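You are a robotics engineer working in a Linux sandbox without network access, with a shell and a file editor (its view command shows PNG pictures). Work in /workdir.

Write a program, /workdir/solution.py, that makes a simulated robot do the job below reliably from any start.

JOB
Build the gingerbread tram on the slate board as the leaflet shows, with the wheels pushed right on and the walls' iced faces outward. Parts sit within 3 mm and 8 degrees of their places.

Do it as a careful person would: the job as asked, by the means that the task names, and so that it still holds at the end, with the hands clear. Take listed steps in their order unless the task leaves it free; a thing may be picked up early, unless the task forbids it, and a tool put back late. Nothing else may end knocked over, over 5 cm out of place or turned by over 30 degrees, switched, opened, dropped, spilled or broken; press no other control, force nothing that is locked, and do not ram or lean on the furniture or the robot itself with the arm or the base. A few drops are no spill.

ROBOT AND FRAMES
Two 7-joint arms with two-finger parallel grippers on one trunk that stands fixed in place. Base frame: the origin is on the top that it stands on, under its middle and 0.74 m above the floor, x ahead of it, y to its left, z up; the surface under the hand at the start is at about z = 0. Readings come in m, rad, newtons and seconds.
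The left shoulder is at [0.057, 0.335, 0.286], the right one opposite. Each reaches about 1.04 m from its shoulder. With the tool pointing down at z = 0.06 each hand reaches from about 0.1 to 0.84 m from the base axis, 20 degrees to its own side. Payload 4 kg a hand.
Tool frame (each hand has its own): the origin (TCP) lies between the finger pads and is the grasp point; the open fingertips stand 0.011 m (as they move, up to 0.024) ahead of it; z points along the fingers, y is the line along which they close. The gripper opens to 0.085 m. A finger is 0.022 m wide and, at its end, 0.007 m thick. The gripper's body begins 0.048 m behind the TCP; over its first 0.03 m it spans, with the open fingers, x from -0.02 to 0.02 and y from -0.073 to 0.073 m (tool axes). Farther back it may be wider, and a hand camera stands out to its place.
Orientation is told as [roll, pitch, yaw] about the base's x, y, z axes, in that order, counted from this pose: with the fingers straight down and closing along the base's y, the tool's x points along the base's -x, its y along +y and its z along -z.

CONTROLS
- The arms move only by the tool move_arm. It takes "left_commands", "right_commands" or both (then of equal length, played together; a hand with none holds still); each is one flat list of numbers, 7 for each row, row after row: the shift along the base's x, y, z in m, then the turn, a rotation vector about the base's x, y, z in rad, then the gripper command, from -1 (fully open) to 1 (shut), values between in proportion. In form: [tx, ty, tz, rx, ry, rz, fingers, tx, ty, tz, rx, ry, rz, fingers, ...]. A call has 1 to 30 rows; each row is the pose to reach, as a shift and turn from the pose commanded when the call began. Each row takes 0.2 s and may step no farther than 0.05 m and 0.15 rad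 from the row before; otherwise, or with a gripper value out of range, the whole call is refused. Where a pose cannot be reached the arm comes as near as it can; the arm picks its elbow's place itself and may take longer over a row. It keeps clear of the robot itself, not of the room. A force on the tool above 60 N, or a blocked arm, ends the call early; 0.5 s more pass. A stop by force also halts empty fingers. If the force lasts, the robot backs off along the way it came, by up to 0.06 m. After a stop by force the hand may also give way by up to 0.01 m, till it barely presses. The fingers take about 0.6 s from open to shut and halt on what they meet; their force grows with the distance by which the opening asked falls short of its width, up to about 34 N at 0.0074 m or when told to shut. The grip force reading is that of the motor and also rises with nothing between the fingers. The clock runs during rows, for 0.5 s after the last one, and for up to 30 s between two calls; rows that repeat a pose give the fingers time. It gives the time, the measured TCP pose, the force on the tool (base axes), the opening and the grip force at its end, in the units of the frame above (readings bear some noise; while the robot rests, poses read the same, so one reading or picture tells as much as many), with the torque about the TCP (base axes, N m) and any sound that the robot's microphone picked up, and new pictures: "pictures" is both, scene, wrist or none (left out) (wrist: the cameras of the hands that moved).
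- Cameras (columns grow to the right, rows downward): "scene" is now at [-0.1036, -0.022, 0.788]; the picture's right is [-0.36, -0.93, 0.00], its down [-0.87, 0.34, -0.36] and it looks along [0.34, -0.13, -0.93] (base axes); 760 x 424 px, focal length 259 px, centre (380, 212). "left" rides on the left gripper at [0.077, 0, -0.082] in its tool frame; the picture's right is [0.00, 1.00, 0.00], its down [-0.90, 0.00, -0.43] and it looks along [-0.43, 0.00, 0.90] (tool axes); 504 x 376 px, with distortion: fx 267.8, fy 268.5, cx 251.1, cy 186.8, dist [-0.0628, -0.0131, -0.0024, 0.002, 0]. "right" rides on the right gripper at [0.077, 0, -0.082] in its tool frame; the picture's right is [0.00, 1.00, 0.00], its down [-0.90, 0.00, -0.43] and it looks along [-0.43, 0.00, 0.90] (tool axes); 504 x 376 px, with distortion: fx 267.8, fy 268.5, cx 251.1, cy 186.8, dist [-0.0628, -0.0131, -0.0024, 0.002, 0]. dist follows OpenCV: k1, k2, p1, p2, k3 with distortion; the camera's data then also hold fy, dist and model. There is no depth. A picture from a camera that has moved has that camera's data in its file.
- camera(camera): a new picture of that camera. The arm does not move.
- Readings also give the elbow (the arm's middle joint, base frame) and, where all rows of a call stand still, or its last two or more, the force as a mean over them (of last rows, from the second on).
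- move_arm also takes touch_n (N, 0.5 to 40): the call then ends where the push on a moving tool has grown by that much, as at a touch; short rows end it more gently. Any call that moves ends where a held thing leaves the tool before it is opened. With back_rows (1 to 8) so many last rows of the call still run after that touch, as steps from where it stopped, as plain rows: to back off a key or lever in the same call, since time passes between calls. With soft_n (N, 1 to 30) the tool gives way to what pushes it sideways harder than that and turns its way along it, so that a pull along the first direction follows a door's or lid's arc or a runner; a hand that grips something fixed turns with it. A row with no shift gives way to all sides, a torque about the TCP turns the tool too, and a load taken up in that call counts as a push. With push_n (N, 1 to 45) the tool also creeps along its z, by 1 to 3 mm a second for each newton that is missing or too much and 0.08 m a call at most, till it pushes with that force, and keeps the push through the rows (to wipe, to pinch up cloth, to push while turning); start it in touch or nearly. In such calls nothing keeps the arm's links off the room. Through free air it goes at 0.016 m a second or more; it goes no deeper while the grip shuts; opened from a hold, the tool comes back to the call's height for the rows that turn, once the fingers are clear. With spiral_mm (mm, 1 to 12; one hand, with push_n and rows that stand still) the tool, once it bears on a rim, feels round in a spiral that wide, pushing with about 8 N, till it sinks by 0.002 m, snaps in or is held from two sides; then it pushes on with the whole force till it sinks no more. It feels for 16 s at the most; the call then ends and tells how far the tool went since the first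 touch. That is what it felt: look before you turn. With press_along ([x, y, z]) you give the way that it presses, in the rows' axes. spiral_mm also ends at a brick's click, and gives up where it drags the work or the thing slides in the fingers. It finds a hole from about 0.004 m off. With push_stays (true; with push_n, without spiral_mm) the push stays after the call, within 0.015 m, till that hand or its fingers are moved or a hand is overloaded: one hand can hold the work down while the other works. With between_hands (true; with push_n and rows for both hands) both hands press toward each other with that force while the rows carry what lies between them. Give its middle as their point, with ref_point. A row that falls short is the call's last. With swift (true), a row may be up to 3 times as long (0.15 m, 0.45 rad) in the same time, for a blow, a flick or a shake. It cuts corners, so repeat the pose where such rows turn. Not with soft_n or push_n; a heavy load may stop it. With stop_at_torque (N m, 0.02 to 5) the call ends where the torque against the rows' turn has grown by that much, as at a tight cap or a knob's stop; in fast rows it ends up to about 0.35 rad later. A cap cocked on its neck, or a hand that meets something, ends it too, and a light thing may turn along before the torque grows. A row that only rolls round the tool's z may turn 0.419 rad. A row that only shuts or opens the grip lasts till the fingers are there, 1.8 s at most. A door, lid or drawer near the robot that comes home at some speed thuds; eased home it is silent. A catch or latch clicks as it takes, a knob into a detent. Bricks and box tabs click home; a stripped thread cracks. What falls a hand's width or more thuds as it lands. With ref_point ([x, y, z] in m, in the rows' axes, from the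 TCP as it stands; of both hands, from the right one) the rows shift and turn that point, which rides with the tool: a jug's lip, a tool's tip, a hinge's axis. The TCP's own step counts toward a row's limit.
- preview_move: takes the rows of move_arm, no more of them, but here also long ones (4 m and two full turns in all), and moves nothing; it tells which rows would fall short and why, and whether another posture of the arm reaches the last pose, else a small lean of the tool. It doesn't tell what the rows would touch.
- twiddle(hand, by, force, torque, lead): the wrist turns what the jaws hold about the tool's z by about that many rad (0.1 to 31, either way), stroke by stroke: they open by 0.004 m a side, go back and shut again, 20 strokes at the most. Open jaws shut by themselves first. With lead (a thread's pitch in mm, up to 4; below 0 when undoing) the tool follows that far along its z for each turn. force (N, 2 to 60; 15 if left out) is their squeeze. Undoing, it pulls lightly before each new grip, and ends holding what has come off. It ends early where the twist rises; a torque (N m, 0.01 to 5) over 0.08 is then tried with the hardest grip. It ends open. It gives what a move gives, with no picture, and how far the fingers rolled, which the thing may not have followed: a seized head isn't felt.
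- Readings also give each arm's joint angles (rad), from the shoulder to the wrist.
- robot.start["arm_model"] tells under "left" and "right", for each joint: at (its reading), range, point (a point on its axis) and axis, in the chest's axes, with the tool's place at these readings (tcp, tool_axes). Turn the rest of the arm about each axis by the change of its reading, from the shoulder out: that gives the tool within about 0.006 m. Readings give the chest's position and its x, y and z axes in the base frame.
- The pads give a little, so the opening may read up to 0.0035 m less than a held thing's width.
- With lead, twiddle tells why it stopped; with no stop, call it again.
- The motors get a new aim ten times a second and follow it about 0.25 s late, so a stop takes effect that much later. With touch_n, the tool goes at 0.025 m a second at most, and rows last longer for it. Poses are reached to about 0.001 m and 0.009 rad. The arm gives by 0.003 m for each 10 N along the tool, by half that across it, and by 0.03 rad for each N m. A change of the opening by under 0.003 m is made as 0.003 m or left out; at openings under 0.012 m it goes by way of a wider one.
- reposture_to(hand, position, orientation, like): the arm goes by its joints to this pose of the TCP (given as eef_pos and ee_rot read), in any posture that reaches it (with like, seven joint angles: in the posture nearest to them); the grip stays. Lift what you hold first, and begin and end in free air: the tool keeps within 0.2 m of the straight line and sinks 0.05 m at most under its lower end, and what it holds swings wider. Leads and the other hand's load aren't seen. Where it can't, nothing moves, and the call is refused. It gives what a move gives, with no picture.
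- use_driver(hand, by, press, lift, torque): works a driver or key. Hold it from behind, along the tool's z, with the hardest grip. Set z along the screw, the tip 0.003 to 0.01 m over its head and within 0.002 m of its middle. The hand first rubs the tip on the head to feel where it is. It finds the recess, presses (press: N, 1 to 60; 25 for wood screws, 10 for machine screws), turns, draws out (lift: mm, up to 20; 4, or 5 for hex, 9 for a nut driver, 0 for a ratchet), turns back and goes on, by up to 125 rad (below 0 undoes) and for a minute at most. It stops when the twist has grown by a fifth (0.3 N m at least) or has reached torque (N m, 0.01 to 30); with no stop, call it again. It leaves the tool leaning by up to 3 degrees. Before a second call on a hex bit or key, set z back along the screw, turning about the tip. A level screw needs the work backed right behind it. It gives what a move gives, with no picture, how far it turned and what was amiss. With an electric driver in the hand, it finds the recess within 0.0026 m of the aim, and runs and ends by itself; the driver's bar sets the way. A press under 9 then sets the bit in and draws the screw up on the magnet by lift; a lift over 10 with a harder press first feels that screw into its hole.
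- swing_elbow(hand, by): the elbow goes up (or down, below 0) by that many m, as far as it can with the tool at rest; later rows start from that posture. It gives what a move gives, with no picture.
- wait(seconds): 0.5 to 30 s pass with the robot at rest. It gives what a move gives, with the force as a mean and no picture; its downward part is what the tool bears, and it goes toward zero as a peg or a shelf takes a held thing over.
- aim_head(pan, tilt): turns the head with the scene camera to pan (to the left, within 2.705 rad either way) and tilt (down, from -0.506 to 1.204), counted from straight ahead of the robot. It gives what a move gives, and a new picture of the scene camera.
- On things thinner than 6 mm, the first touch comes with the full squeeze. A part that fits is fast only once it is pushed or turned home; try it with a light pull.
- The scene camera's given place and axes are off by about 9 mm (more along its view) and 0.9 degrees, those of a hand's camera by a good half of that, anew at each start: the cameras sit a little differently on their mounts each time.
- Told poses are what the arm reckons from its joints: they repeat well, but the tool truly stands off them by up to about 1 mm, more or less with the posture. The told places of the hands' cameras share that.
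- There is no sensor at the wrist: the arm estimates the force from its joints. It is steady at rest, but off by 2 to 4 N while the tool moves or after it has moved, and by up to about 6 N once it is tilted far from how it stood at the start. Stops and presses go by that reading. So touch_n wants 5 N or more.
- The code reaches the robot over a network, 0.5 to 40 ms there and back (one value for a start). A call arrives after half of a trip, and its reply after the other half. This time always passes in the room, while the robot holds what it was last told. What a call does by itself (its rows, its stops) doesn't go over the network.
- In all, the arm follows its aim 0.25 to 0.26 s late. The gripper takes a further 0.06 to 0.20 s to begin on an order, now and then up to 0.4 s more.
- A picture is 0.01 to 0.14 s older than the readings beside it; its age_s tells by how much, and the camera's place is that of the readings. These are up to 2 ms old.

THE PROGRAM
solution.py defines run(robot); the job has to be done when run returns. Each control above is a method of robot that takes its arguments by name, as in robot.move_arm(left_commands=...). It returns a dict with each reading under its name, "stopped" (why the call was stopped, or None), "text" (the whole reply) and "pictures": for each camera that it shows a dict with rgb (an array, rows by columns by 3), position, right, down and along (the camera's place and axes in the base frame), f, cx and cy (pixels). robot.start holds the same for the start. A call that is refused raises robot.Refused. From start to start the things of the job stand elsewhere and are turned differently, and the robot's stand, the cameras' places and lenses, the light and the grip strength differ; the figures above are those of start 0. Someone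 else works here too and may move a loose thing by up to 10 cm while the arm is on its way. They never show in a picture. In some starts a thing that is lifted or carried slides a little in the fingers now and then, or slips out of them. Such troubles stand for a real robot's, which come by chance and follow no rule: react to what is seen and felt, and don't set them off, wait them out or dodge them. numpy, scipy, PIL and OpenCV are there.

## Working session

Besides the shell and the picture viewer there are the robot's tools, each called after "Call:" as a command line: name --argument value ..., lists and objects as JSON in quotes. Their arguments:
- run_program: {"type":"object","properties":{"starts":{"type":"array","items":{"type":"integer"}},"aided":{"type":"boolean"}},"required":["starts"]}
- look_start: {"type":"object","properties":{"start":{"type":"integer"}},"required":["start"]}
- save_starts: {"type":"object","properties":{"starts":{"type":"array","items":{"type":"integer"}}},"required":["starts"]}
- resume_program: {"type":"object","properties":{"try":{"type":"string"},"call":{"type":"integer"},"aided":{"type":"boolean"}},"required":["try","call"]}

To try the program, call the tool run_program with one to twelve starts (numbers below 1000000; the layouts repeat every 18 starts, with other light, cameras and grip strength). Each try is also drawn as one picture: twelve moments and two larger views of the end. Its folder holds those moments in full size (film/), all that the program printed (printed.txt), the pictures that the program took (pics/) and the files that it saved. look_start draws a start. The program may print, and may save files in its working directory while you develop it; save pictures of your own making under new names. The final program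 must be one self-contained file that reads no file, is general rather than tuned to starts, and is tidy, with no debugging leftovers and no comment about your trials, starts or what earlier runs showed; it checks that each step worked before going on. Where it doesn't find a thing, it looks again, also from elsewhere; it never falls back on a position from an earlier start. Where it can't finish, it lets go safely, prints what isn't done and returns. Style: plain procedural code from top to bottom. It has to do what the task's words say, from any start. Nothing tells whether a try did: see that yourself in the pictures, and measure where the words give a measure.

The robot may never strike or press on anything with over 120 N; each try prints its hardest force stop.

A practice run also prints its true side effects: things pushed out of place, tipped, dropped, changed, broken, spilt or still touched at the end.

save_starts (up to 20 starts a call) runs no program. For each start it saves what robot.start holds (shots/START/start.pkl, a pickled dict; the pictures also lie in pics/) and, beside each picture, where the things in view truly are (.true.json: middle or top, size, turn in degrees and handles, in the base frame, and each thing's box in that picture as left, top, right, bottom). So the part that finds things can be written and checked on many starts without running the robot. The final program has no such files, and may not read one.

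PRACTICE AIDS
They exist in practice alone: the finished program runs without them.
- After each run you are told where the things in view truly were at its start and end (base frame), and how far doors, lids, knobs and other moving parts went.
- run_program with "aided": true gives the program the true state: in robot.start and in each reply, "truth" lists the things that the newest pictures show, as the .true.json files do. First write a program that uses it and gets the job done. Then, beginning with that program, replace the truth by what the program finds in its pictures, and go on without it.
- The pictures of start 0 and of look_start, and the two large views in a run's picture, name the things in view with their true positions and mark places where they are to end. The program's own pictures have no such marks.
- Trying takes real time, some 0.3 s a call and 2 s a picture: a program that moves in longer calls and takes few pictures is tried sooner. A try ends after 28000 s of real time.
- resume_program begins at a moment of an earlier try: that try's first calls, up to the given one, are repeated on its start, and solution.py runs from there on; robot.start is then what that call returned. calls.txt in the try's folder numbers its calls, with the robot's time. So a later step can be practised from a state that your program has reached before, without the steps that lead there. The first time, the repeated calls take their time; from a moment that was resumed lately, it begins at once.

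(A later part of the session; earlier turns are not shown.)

```bash
cd /workdir && cat src/a_geom.py src/b_parts.py
```

```text
import heapq
import itertools

import cv2
import numpy as np
from scipy.optimize import least_squares
from scipy.spatial import KDTree
from scipy.spatial.transform import Rotation

MM = 0.001


# ---------------------------------------------------------------- frames

def frame(x=0.0, y=0.0, z=0.0, yaw=0.0, pitch=0.0, roll=0.0):
    pose = np.eye(4)
    pose[:3, :3] = Rotation.from_euler('xyz', [roll, pitch, yaw]).as_matrix()
    pose[:3, 3] = x, y, z
    return pose


def nudge(six):
    """The frame of a shift (three numbers) and a rotation vector (three more)."""
    pose = np.eye(4)
    pose[:3, :3] = cv2.Rodrigues(np.array(six[3:], float))[0]
    pose[:3, 3] = six[:3]
    return pose


def as_six(pose):
    return np.r_[pose[:3, 3], Rotation.from_matrix(pose[:3, :3]).as_rotvec()]


def inv(pose):
    return np.linalg.inv(pose)


def place(pose, points):
    return np.asarray(points) @ pose[:3, :3].T + pose[:3, 3]


def yaw_of(pose):
    return np.arctan2(pose[1, 0], pose[0, 0])


def wrap(angle, period=2 * np.pi):
    return (angle + period / 2) % period - period / 2


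def norm(vectors):
    return np.linalg.norm(vectors, axis=-1)


# ---------------------------------------------------------------- solid models

COLOURS = {
    'table': (180, 180, 180), 'ginger': (162, 97, 52), 'wood': (183, 145, 97), 'red': (185, 50, 45),
    'chocolate': (80, 52, 38), 'icing': (225, 223, 216), 'slate': (64, 66, 70), 'yellow': (235, 175, 48),
    'blue': (118, 138, 168), 'hollow': (60, 48, 40), 'red hollow': (58, 8, 7), 'finger': (60, 60, 60)}
PAINTS = list(COLOURS)
PALETTE = np.array(list(COLOURS.values()), float)
PLANE_AXES = {'x': [1, 2, 0], 'y': [0, 2, 1], 'z': [0, 1, 2]}


def rectangle(length, width, u=0.0, v=0.0, radius=0.0):
    if not radius:
        return [(u + a * length / 2, v + b * width / 2) for a, b in ((1, 1), (-1, 1), (-1, -1), (1, -1))]
    return [(cu + radius * np.cos(t), cv + radius * np.sin(t))
            for k, (cu, cv) in enumerate(rectangle(length - 2 * radius, width - 2 * radius, u, v))
            for t in np.linspace(k, k + 1, 5) * np.pi / 2]


def circle(diameter, u=0.0, v=0.0, sides=24):
    turns = np.arange(sides) * 2 * np.pi / sides
    return np.c_[u + diameter / 2 * np.cos(turns), v + diameter / 2 * np.sin(turns)]


def mirrored(half):
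    return list(half) + [(-u, v) for u, v in reversed(half)]


def prism(paint, outline, axis, low, high, blunt=0.0):
    """An outline (mm) in the plane of the two other axes, drawn out along one axis; blunt is the edges' radius."""
    start = np.array(outline, float) * MM
    if np.sum(start[:, 0] * np.roll(start[:, 1], -1) - start[:, 1] * np.roll(start[:, 0], -1)) < 0:
        start = start[::-1]
    side = np.roll(start, -1, 0) - start
    low, high = sorted((low * MM, high * MM))
    return {'paint': PAINTS.index(paint), 'axes': PLANE_AXES[axis], 'start': start, 'side': side, 'blunt': blunt * MM,
            'out': np.c_[side[:, 1], -side[:, 0]] / norm(side)[:, None],
            'low': np.r_[start.min(0), low], 'high': np.r_[start.max(0), high]}


def model(*prisms, spacing=1.3 * MM):
    """A solid, with points along its edges: place, direction and the normals of the two faces that meet there."""
    edges, blunt = [], []
    for p in prisms:
        low, high = p['low'][2], p['high'][2]
        back = np.argsort(p['axes'])
        for k, (start, side, out) in enumerate(zip(p['start'], p['side'], p['out'])):
            lines = [([*start, low], [*side, 0], [0, 0, -1]), ([*start, high], [*side, 0], [0, 0, 1]),
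                     ([*start, low], [0, 0, high - low], [*p['out'][k - 1], 0])]
            for begin, span, second in lines[:3 if high - low > 2 * MM else 2]:
                count = max(1, int(norm(span) / spacing))
                edges += [np.array([np.add(begin, np.multiply(span, (i + 0.5) / count)), span / norm(span),
                                    [*out, 0], second])[:, back] for i in range(count)]
                blunt += [p['blunt']] * count
    edges = np.array(edges)
    return {'prisms': prisms, 'edges': edges, 'blunt': np.array(blunt),
            'low': edges[:, 0].min(0), 'high': edges[:, 0].max(0)}


def seen_points(solid, chosen, eye):
    """Where the chosen edge points appear to be from the eye, as the edges are rounded."""
    point, along, first, second = solid['edges'][chosen].transpose(1, 0, 2)
    rim = np.sum(first * (eye - point), 1) * np.sum(second * (eye - point), 1) < 0
    outward = np.where(rim[:, None], np.cross(along, eye - point), first + second)
    outward *= (np.sign(np.sum(outward * (first + second), 1)) / norm(outward))[:, None]
    corner = (first + second) / (1 + np.sum(first * second, 1, keepdims=True))
    return point + solid['blunt'][chosen, None] * (outward - corner)


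def crosses_box(eye, rays, low, high):
    a, b = (low - eye) / rays, (high - eye) / rays
    return np.maximum(np.minimum(a, b).max(1), 0) <= np.maximum(a, b).min(1) + 1e-6


def hit_prism(p, eye, rays):
    """Depth and face normal where rays meet a prism, all in the prism's own axes."""
    depth, normal = np.full(len(rays), np.inf), np.zeros((len(rays), 3))
    front = np.sum((eye[:2] - p['start']) * p['out'], 1) > 0
    if front.any():
        start, side, out = p['start'][front], p['side'][front], p['out'][front]
        t = np.sum((start - eye[:2]) * out, 1) / np.minimum(rays[:, :2] @ out.T, -1e-9)
        along = (np.sum((eye[:2] - start) * side, 1) + t * (rays[:, :2] @ side.T)) / np.sum(side ** 2, 1)
        height = eye[2] + t * rays[:, 2:]
        t[(along < 0) | (along > 1) | (height < p['low'][2]) | (height > p['high'][2])] = np.inf
        depth, normal[:, :2] = t.min(1), out[t.argmin(1)]
    cap = np.clip(eye[2], p['low'][2], p['high'][2])
    t = (cap - eye[2]) / rays[:, 2]
    u, v = (eye[k] + t[:, None] * rays[:, k:k + 1] - p['start'][:, k] for k in (0, 1))
    crossed = ((v < 0) != (v < p['side'][:, 1])) & ((v * p['side'][:, 0] > u * p['side'][:, 1]) == (p['side'][:, 1] > 0))
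    inside = (crossed.sum(1) % 2 == 1) & (t > 0)
    depth[inside], normal[inside] = t[inside], (0, 0, np.sign(eye[2] - cap))
    return depth, normal


def cast(bodies, eye, rays):
    """Depth, paint and shade of what rays meet first among the bodies, each a (model, pose)."""
    depth, paint, shade = np.full(len(rays), np.inf), np.zeros(len(rays), int), np.ones(len(rays))
    for solid, pose in bodies:
        own_eye, own_rays = place(inv(pose), eye), rays @ pose[:3, :3] + 1e-12
        near = np.flatnonzero(crosses_box(own_eye, own_rays, solid['low'], solid['high']))
        for p in solid['prisms'] if len(near) else ():
            axes = p['axes']
            some = near[crosses_box(own_eye[axes], own_rays[near][:, axes], p['low'], p['high'])]
            if len(some):
                t, normal = hit_prism(p, own_eye[axes], own_rays[some][:, axes])
                first = t < depth[some]
                some = some[first]
                depth[some], paint[some] = t[first], p['paint']
                shade[some] = 0.65 + 0.35 * (normal[first] @ pose[2, axes]).clip(0, 1)
    return depth, paint, shade


# ---------------------------------------------------------------- pictures

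def project(view, points, camera=None):
    local = place(inv(view['camera'] if camera is None else camera), points)
    x, y = (local[..., k] / np.maximum(local[..., 2], 0.005) for k in (0, 1))
    k1, k2, p1, p2 = view['dist'][:4]
    r2 = np.minimum(x * x + y * y, 2.0)
    radial = 1 + k1 * r2 + k2 * r2 * r2
    x, y = x * radial + 2 * p1 * x * y + p2 * (r2 + 2 * x * x), y * radial + p1 * (r2 + 2 * y * y) + 2 * p2 * x * y
    lens = view['lens']
    return np.stack([x * lens[0, 0] + lens[0, 2], y * lens[1, 1] + lens[1, 2]], -1)


def rays_through(view, pixels):
    flat = cv2.undistortPoints(np.array(pixels, float).reshape(-1, 1, 2), view['lens'], view['dist'])[:, 0]
    return np.c_[flat, np.ones(len(flat))] @ view['camera'][:3, :3].T


def within(view, pixels, margin=0):
    rows, columns = view['rgb'].shape[:2]
    return np.all((pixels >= margin) & (pixels <= (columns - 1 - margin, rows - 1 - margin)), -1)


def sample(image, pixels):
    pixels = pixels.astype(np.float32)
    return cv2.remap(image, pixels[..., 0], pixels[..., 1], cv2.INTER_CUBIC, borderMode=cv2.BORDER_REPLICATE)


def tones(rgb):
    """Brightness and two hue figures, scaled so that one is a usual stray within a paint."""
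    r, g, b = np.moveaxis(np.log(np.maximum(rgb, 0) + 14), -1, 0)
    return np.stack([(r + g + b) / 3 / 0.45, (r - g) / 0.13, (g - b) / 0.2], -1)


def white_balanced(rgb):
    """The picture scaled so that the bright, nearly grey table top has its nominal colour."""
    rgb = rgb.astype(np.float32)
    some = rgb[::4, ::4].reshape(-1, 3) + 1
    grey = some[(some.max(1) < 1.45 * some.min(1)) & (some[:, 1] < 1.07 * some[:, 0])]
    grey = grey[grey.sum(1) >= 0.6 * np.percentile(grey.sum(1), 95)] if len(grey) else some
    unclipped = grey[grey.max(1) < 250]
    hue = np.median((unclipped / unclipped.mean(1, keepdims=True)) if len(unclipped) else np.ones((1, 3)), 0)
    return (rgb * PALETTE[0] / (hue * np.median(grey))).astype(np.float32)


def match_edges(view, solid, pose, others, reach):
    """Finds the solid's visible edges in the picture, within reach (px) of where the pose puts them."""
    eye = view['camera'][:3, 3]
    edges = solid['edges']
    sight = place(inv(pose), eye) - edges[:, 0]
    facing = np.einsum('nkj,nj->nk', edges[:, 2:], sight) > 0
    rim = facing[:, 0] != facing[:, 1]
    crease = facing.all(1) & (np.abs((edges[:, 2] - edges[:, 3]) @ pose[2, :3]) > 0.7)
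    points = place(pose, edges[:, 0])
    pixels = project(view, points)
    step = project(view, points + MM * edges[:, 1] @ pose[:3, :3].T) - pixels
    density = np.minimum(norm(step) * 1.3 / 2.5, 1) * (rim | crease) * within(view, pixels, 4)
    keep = np.flatnonzero(np.diff(np.floor(np.cumsum(np.r_[0, density]))) > 0)
    found = {'chosen': keep[:0], 'points': np.zeros((0, 3)), 'normal': np.zeros((0, 2)), 'offset': np.zeros(0),
             'weight': np.zeros(0), 'expected': 0}
    if not len(keep):
        return found
    points, pixels = points[keep], pixels[keep]
    normal = step[keep, ::-1] * (1, -1) / norm(step[keep])[:, None]
    beside = [rays_through(view, pixels + k * normal) for k in (-2.4, -0.6, 0.6, 2.4)]
    depth, paint, shade = (a.reshape(5, -1) for a in cast([(solid, pose), *others], eye, np.vstack([points - eye, *beside])))
    colour = PALETTE[paint] * shade[..., None]
    usable = (((1 - depth[0]) * norm(points - eye) < 0.6 * MM) & (paint[1:] < PAINTS.index('finger')).all(0)
              & (paint[1] == paint[2]) & (paint[3] == paint[4]) & (norm(colour[3] - colour[2]) > 35)
              & (crease[keep] | (paint[2] != paint[3])))
    if not usable.any():
        return found
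    same_paint = (paint[2] == paint[3])[usable]
    keep, normal, before, after = keep[usable], normal[usable], colour[2, usable], colour[3, usable]
    points = seen_points(solid, keep, place(inv(pose), eye))
    pixels = project(view, place(pose, points))

    shifts = np.arange(-reach - 2.5, reach + 2.6, 0.5)
    line = pixels[:, None] + shifts[:, None] * normal[:, None]
    profile = sum(sample(view['rgb'], line + k * normal[:, None, ::-1] * (1, -1)) for k in (-1, 0, 1)) / 3
    change = (profile[:, 3:-1] - profile[:, 1:-3] + profile[:, 4:] - profile[:, :-4]) / 3
    slope = np.einsum('nsc,nc->ns', change, (after - before) / norm(after - before)[:, None])
    seen = tones(profile)
    unlike = [np.sum((seen[:, part] - tones(side)[:, None]) ** 2, -1)
              for part, side in ((slice(1, -9), before), (slice(9, -1), after))]
    middle, left, right = slope[:, 3:-3], slope[:, 2:-4], slope[:, 4:-2]
    peak = (middle >= left) & (middle > right) & (middle > 4)
    score = peak * np.sqrt(np.abs(middle)) * np.exp(-0.5 * (shifts[5:-5] / (reach + 1)) ** 2)
    likeness = 1 / (1 + unlike[0] / 5) / (1 + unlike[1] / 5)
    best = np.arange(len(score)), (score * likeness).argmax(1)
    good = peak[best] & (likeness[best] > 0.06)
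    exact = shifts[5:-5][best[1]] + 0.25 * (left - right)[best] / np.minimum((left + right - 2 * middle)[best], -1e-6)
    weight = np.minimum(middle[best] / 18, 1) * np.minimum(likeness[best] / 0.25, 1) * np.where(same_paint, 0.5, 1)
    return {'chosen': keep[good], 'points': points[good], 'normal': normal[good], 'weight': weight[good],
            'offset': (np.sum(pixels * normal, 1) + exact)[good], 'expected': len(keep)}


def misfit(view, found, pose, camera=None):
    """How far (px) the pose puts each matched edge point off its edge in the picture."""
    return np.sum(project(view, place(pose, found['points']), camera) * found['normal'], 1) - found['offset']


def solve(errors, weight, start, spread, tolerance):
    """Robust least squares on errors(x) in px, with x drawn toward zero by its spread. Gives x and its covariance."""
    x = start.copy()
    for _ in range(2):
        now = errors(x)
        slopes = np.array([(errors(x + 1e-6 * e) - now) / 1e-6 for e in np.eye(len(x))]).T * spread
        step = np.zeros(len(x))
        for k in range(8):
            trust = (weight / 0.6 / (1 + ((now + slopes @ step) / (tolerance * (1 + 2 * 0.6 ** k))) ** 2)) ** 2
            normal = slopes.T @ (slopes * trust[:, None]) + np.eye(len(x))
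            step = -np.linalg.solve(normal, slopes.T @ (trust * now) + x / spread)
        x = x + step * spread
    return x, np.linalg.inv(normal) * np.outer(spread, spread)


# ---------------------------------------------------------------- the kit (mm)

def band(width, low, high, u=0.0):
    return rectangle(width, high - low, u, (low + high) / 2)


def at(x=0.0, y=0.0, z=0.0, yaw=0.0, pitch=0.0, roll=0.0):
    """A frame given in mm and degrees."""
    return frame(x * MM, y * MM, z * MM, *np.radians([yaw, pitch, roll]))


BOTH = (1, -1)
BOARD = model(
    prism('slate', rectangle(230.2, 130.1), 'z', 0, 14.7, 3),
    prism('ginger', rectangle(110, 28.2), 'z', 13, 46, 0.8),
    *[prism('icing', rectangle(216.6, 3.4, 0, s * 20), 'z', 14.7, 15) for s in BOTH],
    *[prism('icing', circle(6, s * 32, 31.4), 'y', -28.7, 28.7, 0.6) for s in BOTH],
    *[prism('icing', circle(6, s * 32), 'z', 46, 58.5, 0.6) for s in BOTH])
WHEEL = model(
    prism('chocolate', circle(28), 'y', -5.3, 5.3, 1),
    *[prism('icing', circle(21), 'y', s * 5.3, s * 5.6) for s in BOTH],
    *[prism('chocolate', circle(16.3), 'y', s * 5.3, s * 5.62) for s in BOTH])
FLOOR = model(
    prism('ginger', rectangle(176, 54, radius=8), 'z', 0, 10),
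    prism('red', rectangle(40, 24, radius=3), 'z', 10, 24, 3),
    *[prism('hollow', circle(6.5, s * 32), 'z', z, z + 0.02) for s in BOTH for z in (-0.02, 10)],
    *[prism('hollow', rectangle(6.4, 24.5, s * 70), 'z', z, z + 0.02) for s in BOTH for z in (-0.02, 10)])
END_WALL = model(
    prism('ginger', mirrored([(12, -14), (12, 0), (37, 0), (37, 60), (26.5, 60), (26.5, 29.5), (19.5, 29.5),
                              (19.5, 60), (12, 60), (12, 76)]), 'y', -3, 3, 0.3),
    prism('icing', band(35.3, 29.6, 57.3), 'y', 3, 3.05),
    prism('blue', band(28.2, 33.2, 53.6), 'y', 3, 3.07),
    prism('yellow', band(35.3, 2.5, 29.6), 'y', 3, 3.05))
SIDE_WALL = model(
    prism('ginger', mirrored([(66.5, 0), (66.5, 30.5), (73.5, 30.5), (73.5, 0), (84, 0), (84, 60)]), 'y', -3, 3, 0.3),
    prism('icing', band(129, 29.5, 57.3), 'y', 3, 3.05),
    *[prism('blue', band(16, 33.4, 53.4, k * 20.65), 'y', 3, 3.07) for k in np.arange(6) - 2.5],
    prism('yellow', band(129, 2.5, 29.5), 'y', 3, 3.05))
ROOF = model(
    prism('ginger', rectangle(176, 56, radius=8), 'z', 0, 6),
    prism('icing', rectangle(96.3, 30.3, radius=8), 'z', 6, 20),
    prism('hollow', rectangle(16.5, 6.5), 'z', 20, 20.02),
    *[prism('icing', rectangle(116, 7, 0, s * 21.5), 'z', 6, 6.3) for s in BOTH],
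    *[prism('hollow', rectangle(7.2, 25, s * 70), 'z', z, z + 0.02) for s in BOTH for z in (-0.02, 6)])
FIGURE_TWO = [(-8.6, 11), (-8.1, 13), (-6.5, 14.2), (-4.7, 14.6), (-2.6, 14.1), (-1.2, 12.8), (-0.8, 11.1), (-1.4, 9.2),
              (-5.4, 5.1), (-0.7, 5.1), (-0.7, 3.2), (-8.8, 3.2), (-7.9, 5.8), (-3.4, 10), (-3.2, 11.8), (-4.7, 12.7),
              (-6, 12.1), (-6.3, 10.8)]
ROUTE_NUMBER = [('icing', FIGURE_TWO, 7.55), ('icing', circle(7.2, 4.2, 11.2, 14), 7.55), ('icing', circle(7.7, 4.2, 6.35, 14), 7.55),
                ('red', circle(2.85, 4.2, 11.4, 8), 7.57), ('red', circle(3.35, 4.2, 6.3, 8), 7.57)]
SIGN = model(
    prism('red', rectangle(34, 15, radius=2.3), 'z', 0, 18, 0.2),
    prism('red hollow', rectangle(24.6, 6.6), 'z', -0.02, 0),
    *[prism(paint, np.multiply(outline, (-s, 1)), 'y', s * 7.5, s * top) for s in BOTH for paint, outline, top in ROUTE_NUMBER])
PANTOGRAPH = model(
    prism('chocolate', mirrored([(8, -13), (8, 0), (10.5, 0), (25, 19), (9, 38)]), 'y', -2.9, 2.9),
    *[prism('icing', [(14.8, 19), (0, 31.4), (-14.8, 19), (0, 6.6)], 'y', s * 2.9, s * 3.1) for s in BOTH])
LEAFLET = model(prism('table', [(0, 0), (153, 265), (193, 0)], 'y', -210, 210), spacing=0.05)
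LEAFLET_PRINT = model(
    prism('slate', band(121, 11, 79, -101), 'x', -0.2, 0),
    prism('icing', band(48, 32, 59, -101), 'x', -0.4, 0),
    *[prism('ginger', band(21, 30, 61, s * 35 - 101), 'x', -0.3, 0) for s in BOTH],
    prism('slate', [(147, 39), (81, 13), (55, 36), (120, 62)], 'x', -0.2, 0),
    prism('slate', [(195, 221), (132, 194), (106, 216), (169, 241)], 'x', -0.2, 0))


def holder(length, width, height, slot=0.0, places=()):
    return model(prism('wood', rectangle(length, width), 'z', 0, height),
                 *[prism('hollow', rectangle(slot, 6.6, x, y), 'z', height, height + 0.02) for x, y in places])


# Things that stand on the table, each with the parts that it holds at first.
STANDING = {
    'board': (BOARD, {}), 'floor': (FLOOR, {}), 'roof': (ROOF, {}),
    'side wall holder': (holder(190, 84, 20, 169, [(0, 26), (0, -26)]),
                         {'side wall 1': (SIDE_WALL, at(0, 26, 6)), 'side wall 2': (SIDE_WALL, at(0, -26, 6))}),
    'end wall holder': (holder(200, 44, 22, 24.6, [(60, 0), (-60, 0)]),
                        {'end wall 1': (END_WALL, at(60, 0, 22)), 'end wall 2': (END_WALL, at(-60, 0, 22))}),
    'wheel holder': (holder(130, 84, 12), {f'wheel {k + 1}': (WHEEL, at(x, y, 19.5))
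                                           for k, (x, y) in enumerate(rectangle(70, 50))}),
    'pantograph holder': (holder(56, 44, 20, 16.6, [(0, 0)]), {'pantograph': (PANTOGRAPH, at(0, 0, 20))}),
    'sign 1': (SIGN, {}), 'sign 2': (SIGN, {}), 'leaflet': (LEAFLET, {'print': (LEAFLET_PRINT, at(pitch=30))})}

# The head's post and the two arms' feet, with the room that the robot leaves around them.
ROBOT_POSTS = model(prism('finger', circle(90), 'z', 0, 700),
                    *[prism('finger', circle(140, 60, s * 330), 'z', 0, 700) for s in BOTH], spacing=1)
WRIST = model(prism('finger', circle(104), 'z', -320, -70), prism('finger', rectangle(70, 56, 72), 'z', -118, -60), spacing=1)
DOWN = np.diag([-1.0, 1.0, -1.0, 1.0])


def fingertip_lead(width):
    """How far the fingertips stand ahead of the TCP at this opening."""
    return 0.024 - 0.013 * (min(max(width, 0), 0.085) / 0.085) ** 2.3


def gripper(width):
    """The fingers and their links in the tool frame, for what they hide from the hand's camera."""
    gap, tip = width / 2 / MM, fingertip_lead(width) / MM
    pad = [(gap - 0.6, tip + 0.8), (gap + 7.2, tip + 0.8), (gap + 14.5, tip - 8), (gap + 15, tip - 39), (gap - 0.6, tip - 39)]
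    links = [(gap - 0.6, tip - 36), (gap + 18, tip - 30), (gap + 36, tip - 37), (78, -70), (0, -70), (0, -50)]
    return model(*[prism('finger', [(s * y, z) for y, z in outline], 'x', -half, half)
                   for s in BOTH for outline, half in ((pad, 11.8), (links, 16))], spacing=1)
```

```bash
cd /workdir && cat src/c_see.py src/d_move.py
```

```text
# ---------------------------------------------------------------- finding things in a picture

INDEPENDENT_POINTS = 100
TABLE = ((-0.1, -0.65), (0.75, 0.65))
# How bright a paint may appear, the sheen on it, and how unusual that is for a thing and for the table.
SHADES = ((1.1, 0, 0, 0), (0.8, 0, 0, 0), (0.58, 0, 0, 0.7), (0.42, 0, 0.7, 2.5), (0.3, 0, 1.5, 5), (0.2, 0, 3, 8),
          (0.5, 18, 0.5, 2), (0.75, 28, 0.7, 0), (0.9, 50, 1.5, 0))


def make_view(picture, mount):
    u, _, v = np.linalg.svd(np.c_[picture['right'], picture['down'], picture['along']])
    told = np.eye(4)
    told[:3, :3], told[:3, 3] = u @ v, picture['position']
    lens = np.array([[picture['f'], 0, picture['cx']], [0, picture.get('fy', picture['f']), picture['cy']], [0, 0, 1]])
    return {'rgb': white_balanced(picture['rgb']), 'told': told, 'camera': told @ mount, 'lens': lens,
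            'dist': np.array(picture.get('dist', np.zeros(5)), float), 'hidden': []}


def paint_shares(view):
    """For each pixel, how likely it shows each paint."""
    if 'shares' not in view:
        seen = tones(view['rgb'])
        odds = np.stack([np.exp(-0.35 * np.sum((seen - tone) ** 2, -1)) + 1e-9
                         for tone in tones(PALETTE[:PAINTS.index('hollow')] * 0.85).astype(np.float32)], -1)
        odds[..., 0] += odds[..., PAINTS.index('icing')]
        odds[..., PAINTS.index('icing')] = 0
        view['shares'] = odds / (odds.sum(-1, keepdims=True) + 0.003)
    return view['shares']


def level_grid(centre, half, step):
    ticks = np.arange(-half, half + 1) * step
    return np.stack([*np.meshgrid(centre[0] + ticks, centre[1] + ticks), np.full((len(ticks),) * 2, centre[2])], -1)


def moved(bodies, pose):
    return [(solid, pose @ own) for solid, own in bodies]


def corners(bodies):
    return np.vstack([place(pose, np.stack(np.meshgrid(*zip(solid['low'], solid['high'])), -1).reshape(-1, 3))
                      for solid, pose in bodies])


def search(view, bodies, centre, radius, yaws):
    """Slides and turns a coloured drawing of the bodies over the table around centre. Gives (score, pose) by rank."""
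    bodies = [(solid, own) for solid, own in bodies if any(p['paint'] for p in solid['prisms'])]
    eye, box = view['camera'][:3, 3], corners(bodies)
    height = np.ptp(box[:, 2])
    middle = np.array([centre[0], centre[1], box[:, 2].max() - height / 2])
    size = norm(box[:, :2]).max() + height / 2 * min(norm(middle[:2] - eye[:2]) / (eye[2] - middle[2]), 2)
    step = max(size / 26, 1.5 * MM)
    half, slack = int(size / step) + 4, int(radius / step) + 1
    window = level_grid(middle, half + slack, step)
    pixels = project(view, window)
    known_depth, known_paint, _ = (a.reshape(window.shape[:2]) for a in cast(view['hidden'], eye, window.reshape(-1, 3) - eye))
    blind = ~within(view, pixels) | (known_depth < 1) | (known_paint == bodies[0][0]['prisms'][0]['paint'])
    shares = paint_shares(view)[tuple(np.where(blind[..., None], 0, pixels + 0.5).astype(int).T[::-1])].transpose(1, 0, 2)
    shares[blind] = 0.35
    rays = level_grid(middle, half, step).reshape(-1, 3) - eye
    results = []
    for yaw in yaws:
        depth, paint, _ = (a.reshape(2 * half + 1, -1) for a in cast(moved(bodies, frame(*middle[:2], 0, yaw)), eye, rays))
        inside = np.isfinite(depth)
        paint[paint == PAINTS.index('icing')] = 0
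        masks = {k: (inside & (paint == k)).astype(np.float32) for k in set(paint[inside]) if k < PAINTS.index('hollow')}
        main = max(masks, key=lambda k: masks[k].sum() * (k > 0))
        if shares[..., main][~blind].sum() < 0.15 * masks[main].sum():
            return []
        around = cv2.dilate(inside.astype(np.float32), np.ones((7, 7))) - inside
        terms = [(shares[..., k], mask) for k, mask in masks.items()]
        terms.append((np.where(blind, 0.35, 0.5 + 0.5 * shares[..., 0] - 0.5 * shares[..., main]), around))
        score = np.exp(sum(np.log(0.05 + cv2.matchTemplate(np.ascontiguousarray(share, np.float32), mask / mask.sum(), cv2.TM_CCORR))
                           * mask.sum() ** 0.3 for share, mask in terms) / sum(mask.sum() ** 0.3 for _, mask in terms))
        peaks = np.argwhere(score == cv2.dilate(score, np.ones((9, 9))))
        for row, column in sorted(peaks, key=lambda p: -score[tuple(p)])[:3]:
            results.append((score[row, column], frame(*window[row + half, column + half, :2], 0, yaw)))
    return sorted(results, key=lambda result: -result[0])


def search_table(view, bodies, yaws):
    """The same over the whole table; one result for each spot."""
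    results = [result for x in np.arange(0.08, 0.6, 0.16) for y in np.arange(-0.56, 0.6, 0.16)
               for result in search(view, bodies, (x, y), 0.085, yaws)]
    spots = []
    for score, pose in sorted(results, key=lambda result: -result[0]):
        if len(spots) < 3 and all(norm(pose[:2, 3] - known[:2, 3]) > 0.04 for _, known in spots):
            spots.append((score, pose))
    return spots


def with_gains(view, known):
    """The view with, for each pixel, the known bodies' depth and how much better than they each paint accounts for it."""
    seen = tones(cv2.GaussianBlur(view['rgb'], None, 0.6))[..., None, :]
    costs = np.full((*seen.shape[:2], len(PAINTS)), 9, np.float32)
    for shade, sheen, on_things, on_table in SHADES:
        rarity = np.float32([on_table] + [on_things] * (len(PAINTS) - 1))
        costs = np.minimum(costs, np.square(seen - np.float32(tones(PALETTE * shade + sheen))) @ np.float32([3, 1, 1]) + rarity)
    costs[..., PAINTS.index('finger')] = 0
    eye, shape = view['camera'][:3, 3], costs.shape[:2]
    rays = rays_through(view, np.stack(np.meshgrid(*map(np.arange, shape[::-1])), -1))
    depth, paint, _ = cast(known + view['hidden'], eye, rays)
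    ground = eye[:2] + rays[:, :2] * (eye[2] / np.maximum(-rays[:, 2:], 1e-6))
    printed = cast([body for body in known if body[0] is LEAFLET], eye, rays)[0] < depth + 0.01
    paint[np.where(np.isinf(depth), (ground != ground.clip(*TABLE)).any(1), printed)] = PAINTS.index('finger')
    near = cv2.dilate(np.uint8(paint.reshape(shape)[..., None] == np.arange(len(PAINTS))), np.ones((5, 5)))
    return dict(view, depth=depth.reshape(shape), gains=(np.where(near, costs, 9).min(-1, keepdims=True) - costs).clip(-4, 4))


def pixels_of(view, points):
    """The rows and columns at which points appear, and whether the known bodies leave them in sight."""
    pixels = project(view, points)
    inside = within(view, pixels)
    columns, rows = np.moveaxis((pixels * inside[..., None] + 0.5).astype(int), -1, 0)
    return rows, columns, inside & (place(inv(view['camera']), points)[..., 2] < view['depth'][rows, columns])


def strays(views, solid, centre, radius):
    """The likeliest points around centre where the pictures agree on something of the solid's colours that isn't known."""
    size, step = norm(solid['high'] - solid['low']), radius / 80
    paints = [p['paint'] for p in solid['prisms'] if p['paint'] < PAINTS.index('hollow')]
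    grids = np.float32([level_grid((*centre[:2], z), 80, step) for z in np.arange(0.003, 0.17, 0.006)])
    signs, sights = [], 0
    for view in views:
        rows, columns, in_sight = pixels_of(view, grids)
        signs.append(np.clip(view['gains'][..., paints].max(-1) - 1, 0, 3)[rows, columns] / 3 * in_sight)
        sights += in_sight
    agreement = (np.sum(signs, 0) - np.max(signs, 0)) / np.maximum(sights - 1, 1)
    agreement = np.array([cv2.GaussianBlur(level, None, size / 6 / step) for level in agreement])
    agreement /= 1 + (norm(grids[..., :2] - centre[:2]) / radius) ** 2
    points = []
    while len(points) < 2 and agreement.max() > 0.02:
        points.append(grids[np.unravel_index(agreement.argmax(), agreement.shape)])
        NOTE('stray', points[-1] / MM, float(agreement.max()))
        agreement[norm(grids[..., :2] - points[-1][:2]) < size] = 0
    return points


def skin(solid):
    """Points spread over the solid as seen from its six sides, each with its paint and its area as an outward vector."""
    size, pieces = solid['high'] - solid['low'], []
    for axis, side in itertools.product(range(3), BOTH):
        counts = np.where(np.arange(3) == axis, 1, np.ceil(size / (size @ np.roll(size, 1) / 170) ** 0.5))
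        cells = np.stack(np.meshgrid(*[(np.arange(count) + 0.5) / count for count in counts]), -1).reshape(-1, 3)
        outward = side * np.eye(3)[axis]
        rays = solid['low'] + cells * size - 50 * outward
        depth, paint, _ = cast([(solid, np.eye(4))], 50 * outward, rays)
        pieces += [(50 * outward + d * ray, p, outward * np.prod(size / counts) / size[axis])
                   for d, ray, p in zip(depth, rays, paint) if np.isfinite(d)]
    return [np.array(column) for column in zip(*pieces)]


def gain(views, surface, turns, shifts):
    """For each of many poses of a solid with this skin, how much better the pictures are accounted for with it there."""
    points, paints, areas = surface
    points, areas = points @ turns.transpose(0, 2, 1) + shifts[:, None], areas @ turns.transpose(0, 2, 1)
    total = np.sum((points[..., 2] < -2 * MM) * norm(areas), 1) * -15 * len(views)
    for view in views:
        rows, columns, in_sight = pixels_of(view, points)
        sight = view['camera'][:3, 3] - points
        solid_angles = np.maximum(np.sum(areas * sight, -1), 0) / norm(sight) ** 3
        total += np.sum(view['gains'][rows, columns, paints] * in_sight * solid_angles, 1)
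    return total


def tumble(views, solid, point):
    """Tries the solid in many attitudes around the point and improves each by chance steps. Gives the best poses."""
    chance, surface = np.random.default_rng(0), skin(solid)
    size, middle = norm(solid['high'] - solid['low']), (solid['low'] + solid['high']) / 2
    surface[0] -= middle
    flat = Rotation.from_euler('zxz', np.c_[chance.integers(4, size=(600, 2)) * np.pi / 2, chance.uniform(0, 2 * np.pi, 600)])
    turns = np.r_[flat.as_matrix(), Rotation.from_quat(chance.normal(size=(600, 4))).as_matrix()]
    shifts = point + chance.normal(size=(len(turns), 3)) * size / 10
    scores = gain(views, surface, turns, shifts)
    for keep, reach in ((600, 1), (300, 0.7), (100, 0.45), (40, 0.25), (20, 0.12)):
        turns, shifts, scores = (values[np.argsort(-scores)[:keep]] for values in (turns, shifts, scores))
        for _ in range(int(180 / keep ** 0.5)):
            step = chance.normal(size=(keep, 6)) * (chance.random((keep, 6)) < 0.5) * reach
            trial = Rotation.from_rotvec(step[:, 3:] * 0.4).as_matrix() @ turns, shifts + step[:, :3] * size / 10
            better = (new := gain(views, surface, *trial)) > scores
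            turns[better], shifts[better], scores[better] = trial[0][better], trial[1][better], new[better]
    return [nudge([*shifts[k], *Rotation.from_matrix(turns[k]).as_rotvec()]) @ frame(*-middle) for k in np.argsort(-scores)]


def refine(views, bodies, guess, spread, others=(), reaches=(6, 3, 2)):
    """Fits the pose of a rigid group of bodies to the edges in the views.

    spread says how far the pose may be from the guess: three shifts and three turns, in its own axes.
    Gives the pose, the share of the expected edge points that agree with it, and their number."""
    x, spread = np.zeros(6), np.array(spread, float)
    for reach in reaches:
        posed = moved(bodies, guess @ nudge(x))
        matches = [(view, own, match_edges(view, *posed[k], [*posed[:k], *posed[k + 1:], *others, *view['hidden']], reach))
                   for view in views for k, (_, own) in enumerate(bodies)]

        def errors(six):
            pose = guess @ nudge(six)
            return np.concatenate([misfit(view, found, pose @ own) for view, own, found in matches])

        weight = np.concatenate([found['weight'] for _, _, found in matches])
        weight = weight / max(len(weight) / INDEPENDENT_POINTS, 1) ** 0.5
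        x, covariance = solve(errors, weight, x, spread, max(reach / 3, 0.6))
    agreeing = int(np.sum(np.abs(errors(x)) < 1.0))
    expected = sum(found['expected'] for _, _, found in matches)
    return {'pose': guess @ nudge(x), 'share': agreeing / max(expected, 1), 'count': agreeing,
            'doubt': np.sqrt(np.diag(covariance))}


def favour(views, bodies, instead, others):
    """The share of the telling pixels whose colour speaks for the bodies rather than for what may be there instead."""
    votes = []
    for view in views:
        outline = project(view, corners(bodies))
        pixels = np.stack(np.meshgrid(*np.linspace(outline.min(0), outline.max(0), 50).T), -1).reshape(-1, 2)
        pixels = pixels[within(view, pixels)]
        if len(pixels):
            rays, seen = rays_through(view, pixels), tones(sample(view['rgb'], pixels[None])[0])
            drawings = [cast([*some, *others, *view['hidden']], view['camera'][:3, 3], rays) for some in (bodies, instead)]
            first, second = (tones(PALETTE[paint] * shade[:, None]) for _, paint, shade in drawings)
            votes += list((norm(seen - first) < norm(seen - second))[norm(first - second) > 1.5])
    return np.mean(votes) if len(votes) > 20 else 0.5


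# ---------------------------------------------------------------- the arms

HANDS = ('left', 'right')
SIDE = {'left': 1, 'right': -1}
UP = np.array([0.0, 0.0, 1.0])
TRAVEL_HEIGHT = 0.27
FULLY_OPEN = 0.085
NOW = {}
AIM = {}
OPENING = {hand: FULLY_OPEN for hand in HANDS}
MOUNT = {camera: np.eye(4) for camera in (*HANDS, 'scene')}


class Trouble(Exception):
    """A step has not worked."""


class Refusal(Trouble):
    """The robot has refused a call, and nothing has moved."""


class Unseen(Trouble):
    """A search of the whole table has not found a thing."""


def call(control, **arguments):
    try:
        NOW.update(getattr(NOW['robot'], control)(**arguments))
    except NOW['robot'].Refused as refusal:
        raise Refusal(str(refusal))
    return NOW.get('stopped')


def other(hand):
    return HANDS[hand == 'left']


def tool(hand):
    roll, pitch, yaw = NOW[hand + '_ee_rot']
    return frame(*NOW[hand + '_eef_pos'], yaw, pitch, roll) @ DOWN


def shifted(pose, shift):
    return frame(*shift) @ pose


def way_between(start, goal):
    """Shift and rotation vector from one pose to another, in the base's axes."""
    return np.r_[goal[:3, 3] - start[:3, 3], Rotation.from_matrix(goal[:3, :3] @ start[:3, :3].T).as_rotvec()]


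def arm_at(hand, joints):
    """The places of the joints and the pose of the tool at these joint angles."""
    arm = NOW['arm_model'][hand]
    pose, points = frame(*NOW['chest position']), []
    for angle, rest, point, axis in zip(joints, arm['at'], arm['point'], arm['axis']):
        turn = nudge([0, 0, 0, *np.multiply(axis, angle - rest)])
        turn[:3, 3] = point - turn[:3, :3] @ point
        points.append(place(pose, point))
        pose = pose @ turn
    end = frame(*arm['tcp'])
    end[:3, :3] = np.transpose(arm['tool_axes'])
    return np.array(points), pose @ end


def posture(hand, goal):
    """Joint angles for a tool pose, elbow up and away from the joints' ends, and how awkward they are (over 1: no use)."""
    arm = NOW['arm_model'][hand]
    limits = np.transpose(arm['range']) + np.outer(BOTH, [0.2, 0.1, 0.2, 0.07, 0.2, 0.1, 0.25])
    x, y = goal[:2, 3] - 0.3 * goal[:2, 2] - arm['point'][0][:2]
    bearing = SIDE[hand] * np.arctan2(y, x)
    seed = [-bearing, 0.6, 0, 1.6, 0, 0.9, wrap(np.pi + bearing - SIDE[hand] * yaw_of(goal @ DOWN))]

    def faults(joints):
        return np.r_[way_between(arm_at(hand, joints)[1], goal) * ([400] * 3 + [150] * 3), 0.4 * joints[[2, 4]]]

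    best = least_squares(faults, np.clip(seed, limits[0] + 0.01, limits[1] - 0.01), bounds=limits, max_nfev=25, ftol=1e-3)
    points = arm_at(hand, best.x)[0]
    links = np.vstack([np.linspace(points[3], points[5], 12), np.linspace(points[5], goal[:3, 3] - 0.08 * goal[:3, 2], 8)])
    return best.x, norm(best.fun) + max(0, 0.13 - norm(links[:, :2] + np.outer(links[:, 2], [0.08, 0])).min()) * 40


def rows_through(hand, goals, step):
    """Rows from the commanded pose straight through the goals, with one more to come to rest."""
    ways = [np.zeros(6)]
    for goal in goals:
        way = way_between(AIM[hand], goal)
        count = max(norm((way - ways[-1])[:3]) / step, norm((way - ways[-1])[3:]) / 0.13)
        ways += list(np.linspace(ways[-1], way, int(min(count, 28 // len(goals) - 1)) + 2)[1:])
    fingers = 1 - 2 * OPENING[hand] / FULLY_OPEN
    return {hand + '_commands': [float(value) for way in ways[1:] + ways[-1:] for value in (*way, fingers)]}


def move(hand, *goals, step=0.04, **options):
    """Moves the tool and keeps track of the commanded pose. Gives the reason for a stop, if any."""
    start, line = AIM[hand], (goals[-1] - AIM[hand])[:3, 3]
    stopped = call('move_arm', **rows_through(hand, goals, step), **options)
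    AIM[hand] = goals[-1]
    if stopped and 'touch_n' in options:
        AIM[hand] = shifted(goals[-1], line * ((tool(hand) - start)[:3, 3] @ line / (line @ line) - 1))
    if 'push_n' in options or norm((tool(hand) - AIM[hand])[:3, 3]) > (3 * MM if stopped else 15 * MM):
        AIM[hand] = tool(hand)
    return stopped


def go(hand, *goals, **options):
    """A move through free air that has to arrive."""
    for _ in range(2):
        stopped = move(hand, *goals, **options)
        left = way_between(tool(hand), goals[-1])
        if stopped:
            raise Trouble(stopped)
        if norm(left[:3]) < 2 * MM and norm(left[3:]) < 0.025:
            return
        NOTE('short', left / MM)
        AIM[hand], goals = tool(hand), goals[-1:]
    raise Trouble('a pose was not reached')


def set_fingers(hand, opening):
    OPENING[hand] = np.clip(opening, 0, FULLY_OPEN)
    move(hand, AIM[hand])
    return NOW[hand + '_grip_width']


def holding(hand):
    """Whether something keeps the fingers from the opening that they were asked for."""
    return NOW[hand + '_grip_width'] > OPENING[hand] + 1.5 * MM or NOW[hand + '_finger_force'] > 5


def raised(pose, height):
    return shifted(pose, UP * max(height - pose[2, 3], 0))


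def above(pose, height):
    return shifted(pose, UP * height)


def behind(pose, distance, aside=0.0):
    """The tool pose drawn back along the fingers, and moved along the line on which they close."""
    return pose @ frame(y=aside, z=-distance)


def tilt(pose):
    return np.arccos(np.clip(-pose[2, 2], -1, 1))


def reposture(hand, goal):
    """Goes by the joints over to above the goal. False if the arm finds no way."""
    high = raised(goal, TRAVEL_HEIGHT)
    yaw = yaw_of(high @ DOWN)
    lean = frame(yaw=-yaw) @ high @ DOWN
    try:
        stopped = call('reposture_to', hand=hand, position=high[:3, 3].tolist(), like=posture(hand, goal)[0].tolist(),
                       orientation=[*np.arctan2(-lean[[1, 2], [2, 0]], lean[[1, 0], [1, 0]]).tolist(), float(yaw)])
    except Refusal:
        return False
    AIM[hand] = tool(hand) if stopped else high
    if stopped:
        raise Trouble(stopped)
    return True


def preview(hand, *goals):
    call('preview_move', **rows_through(hand, goals, 0.1))
    if 'fall short' in NOW['text']:
        NOTE('preview', NOW['text'][:200])
        raise Refusal(f'the {hand} arm cannot get there')


def swing(hand, goal):
    """Goes up and over to above the goal; if need be, by way of a pose in front of the shoulder."""
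    if tool(hand)[2, 3] < TRAVEL_HEIGHT - 0.02 and move(hand, raised(AIM[hand], TRAVEL_HEIGHT)):
        raise Trouble(NOW['stopped'])
    if not reposture(hand, goal):
        NOTE('detour')
        reposture(hand, frame(0.4, SIDE[hand] * 0.2, 0.36, -SIDE[hand] * 0.5) @ DOWN)
        if not reposture(hand, goal):
            NOTE('detour by rows')
            preview(hand, raised(goal, TRAVEL_HEIGHT))
            go(hand, raised(goal, TRAVEL_HEIGHT))


def park(hand):
    spot = frame(0.25, SIDE[hand] * 0.6, 0.36, -SIDE[hand] * 1.2) @ DOWN
    if norm(tool(hand)[:3, 3] - spot[:3, 3]) > 0.03:
        swing(hand, spot)


def travel(hand, goal, *later):
    """Takes the hand to the goal, in a posture from which it can go on to the later poses."""
    park(other(hand))
    swing(hand, goal)
    preview(hand, goal, *later)
    if goal[2, 3] < TRAVEL_HEIGHT:
        go(hand, goal)
```

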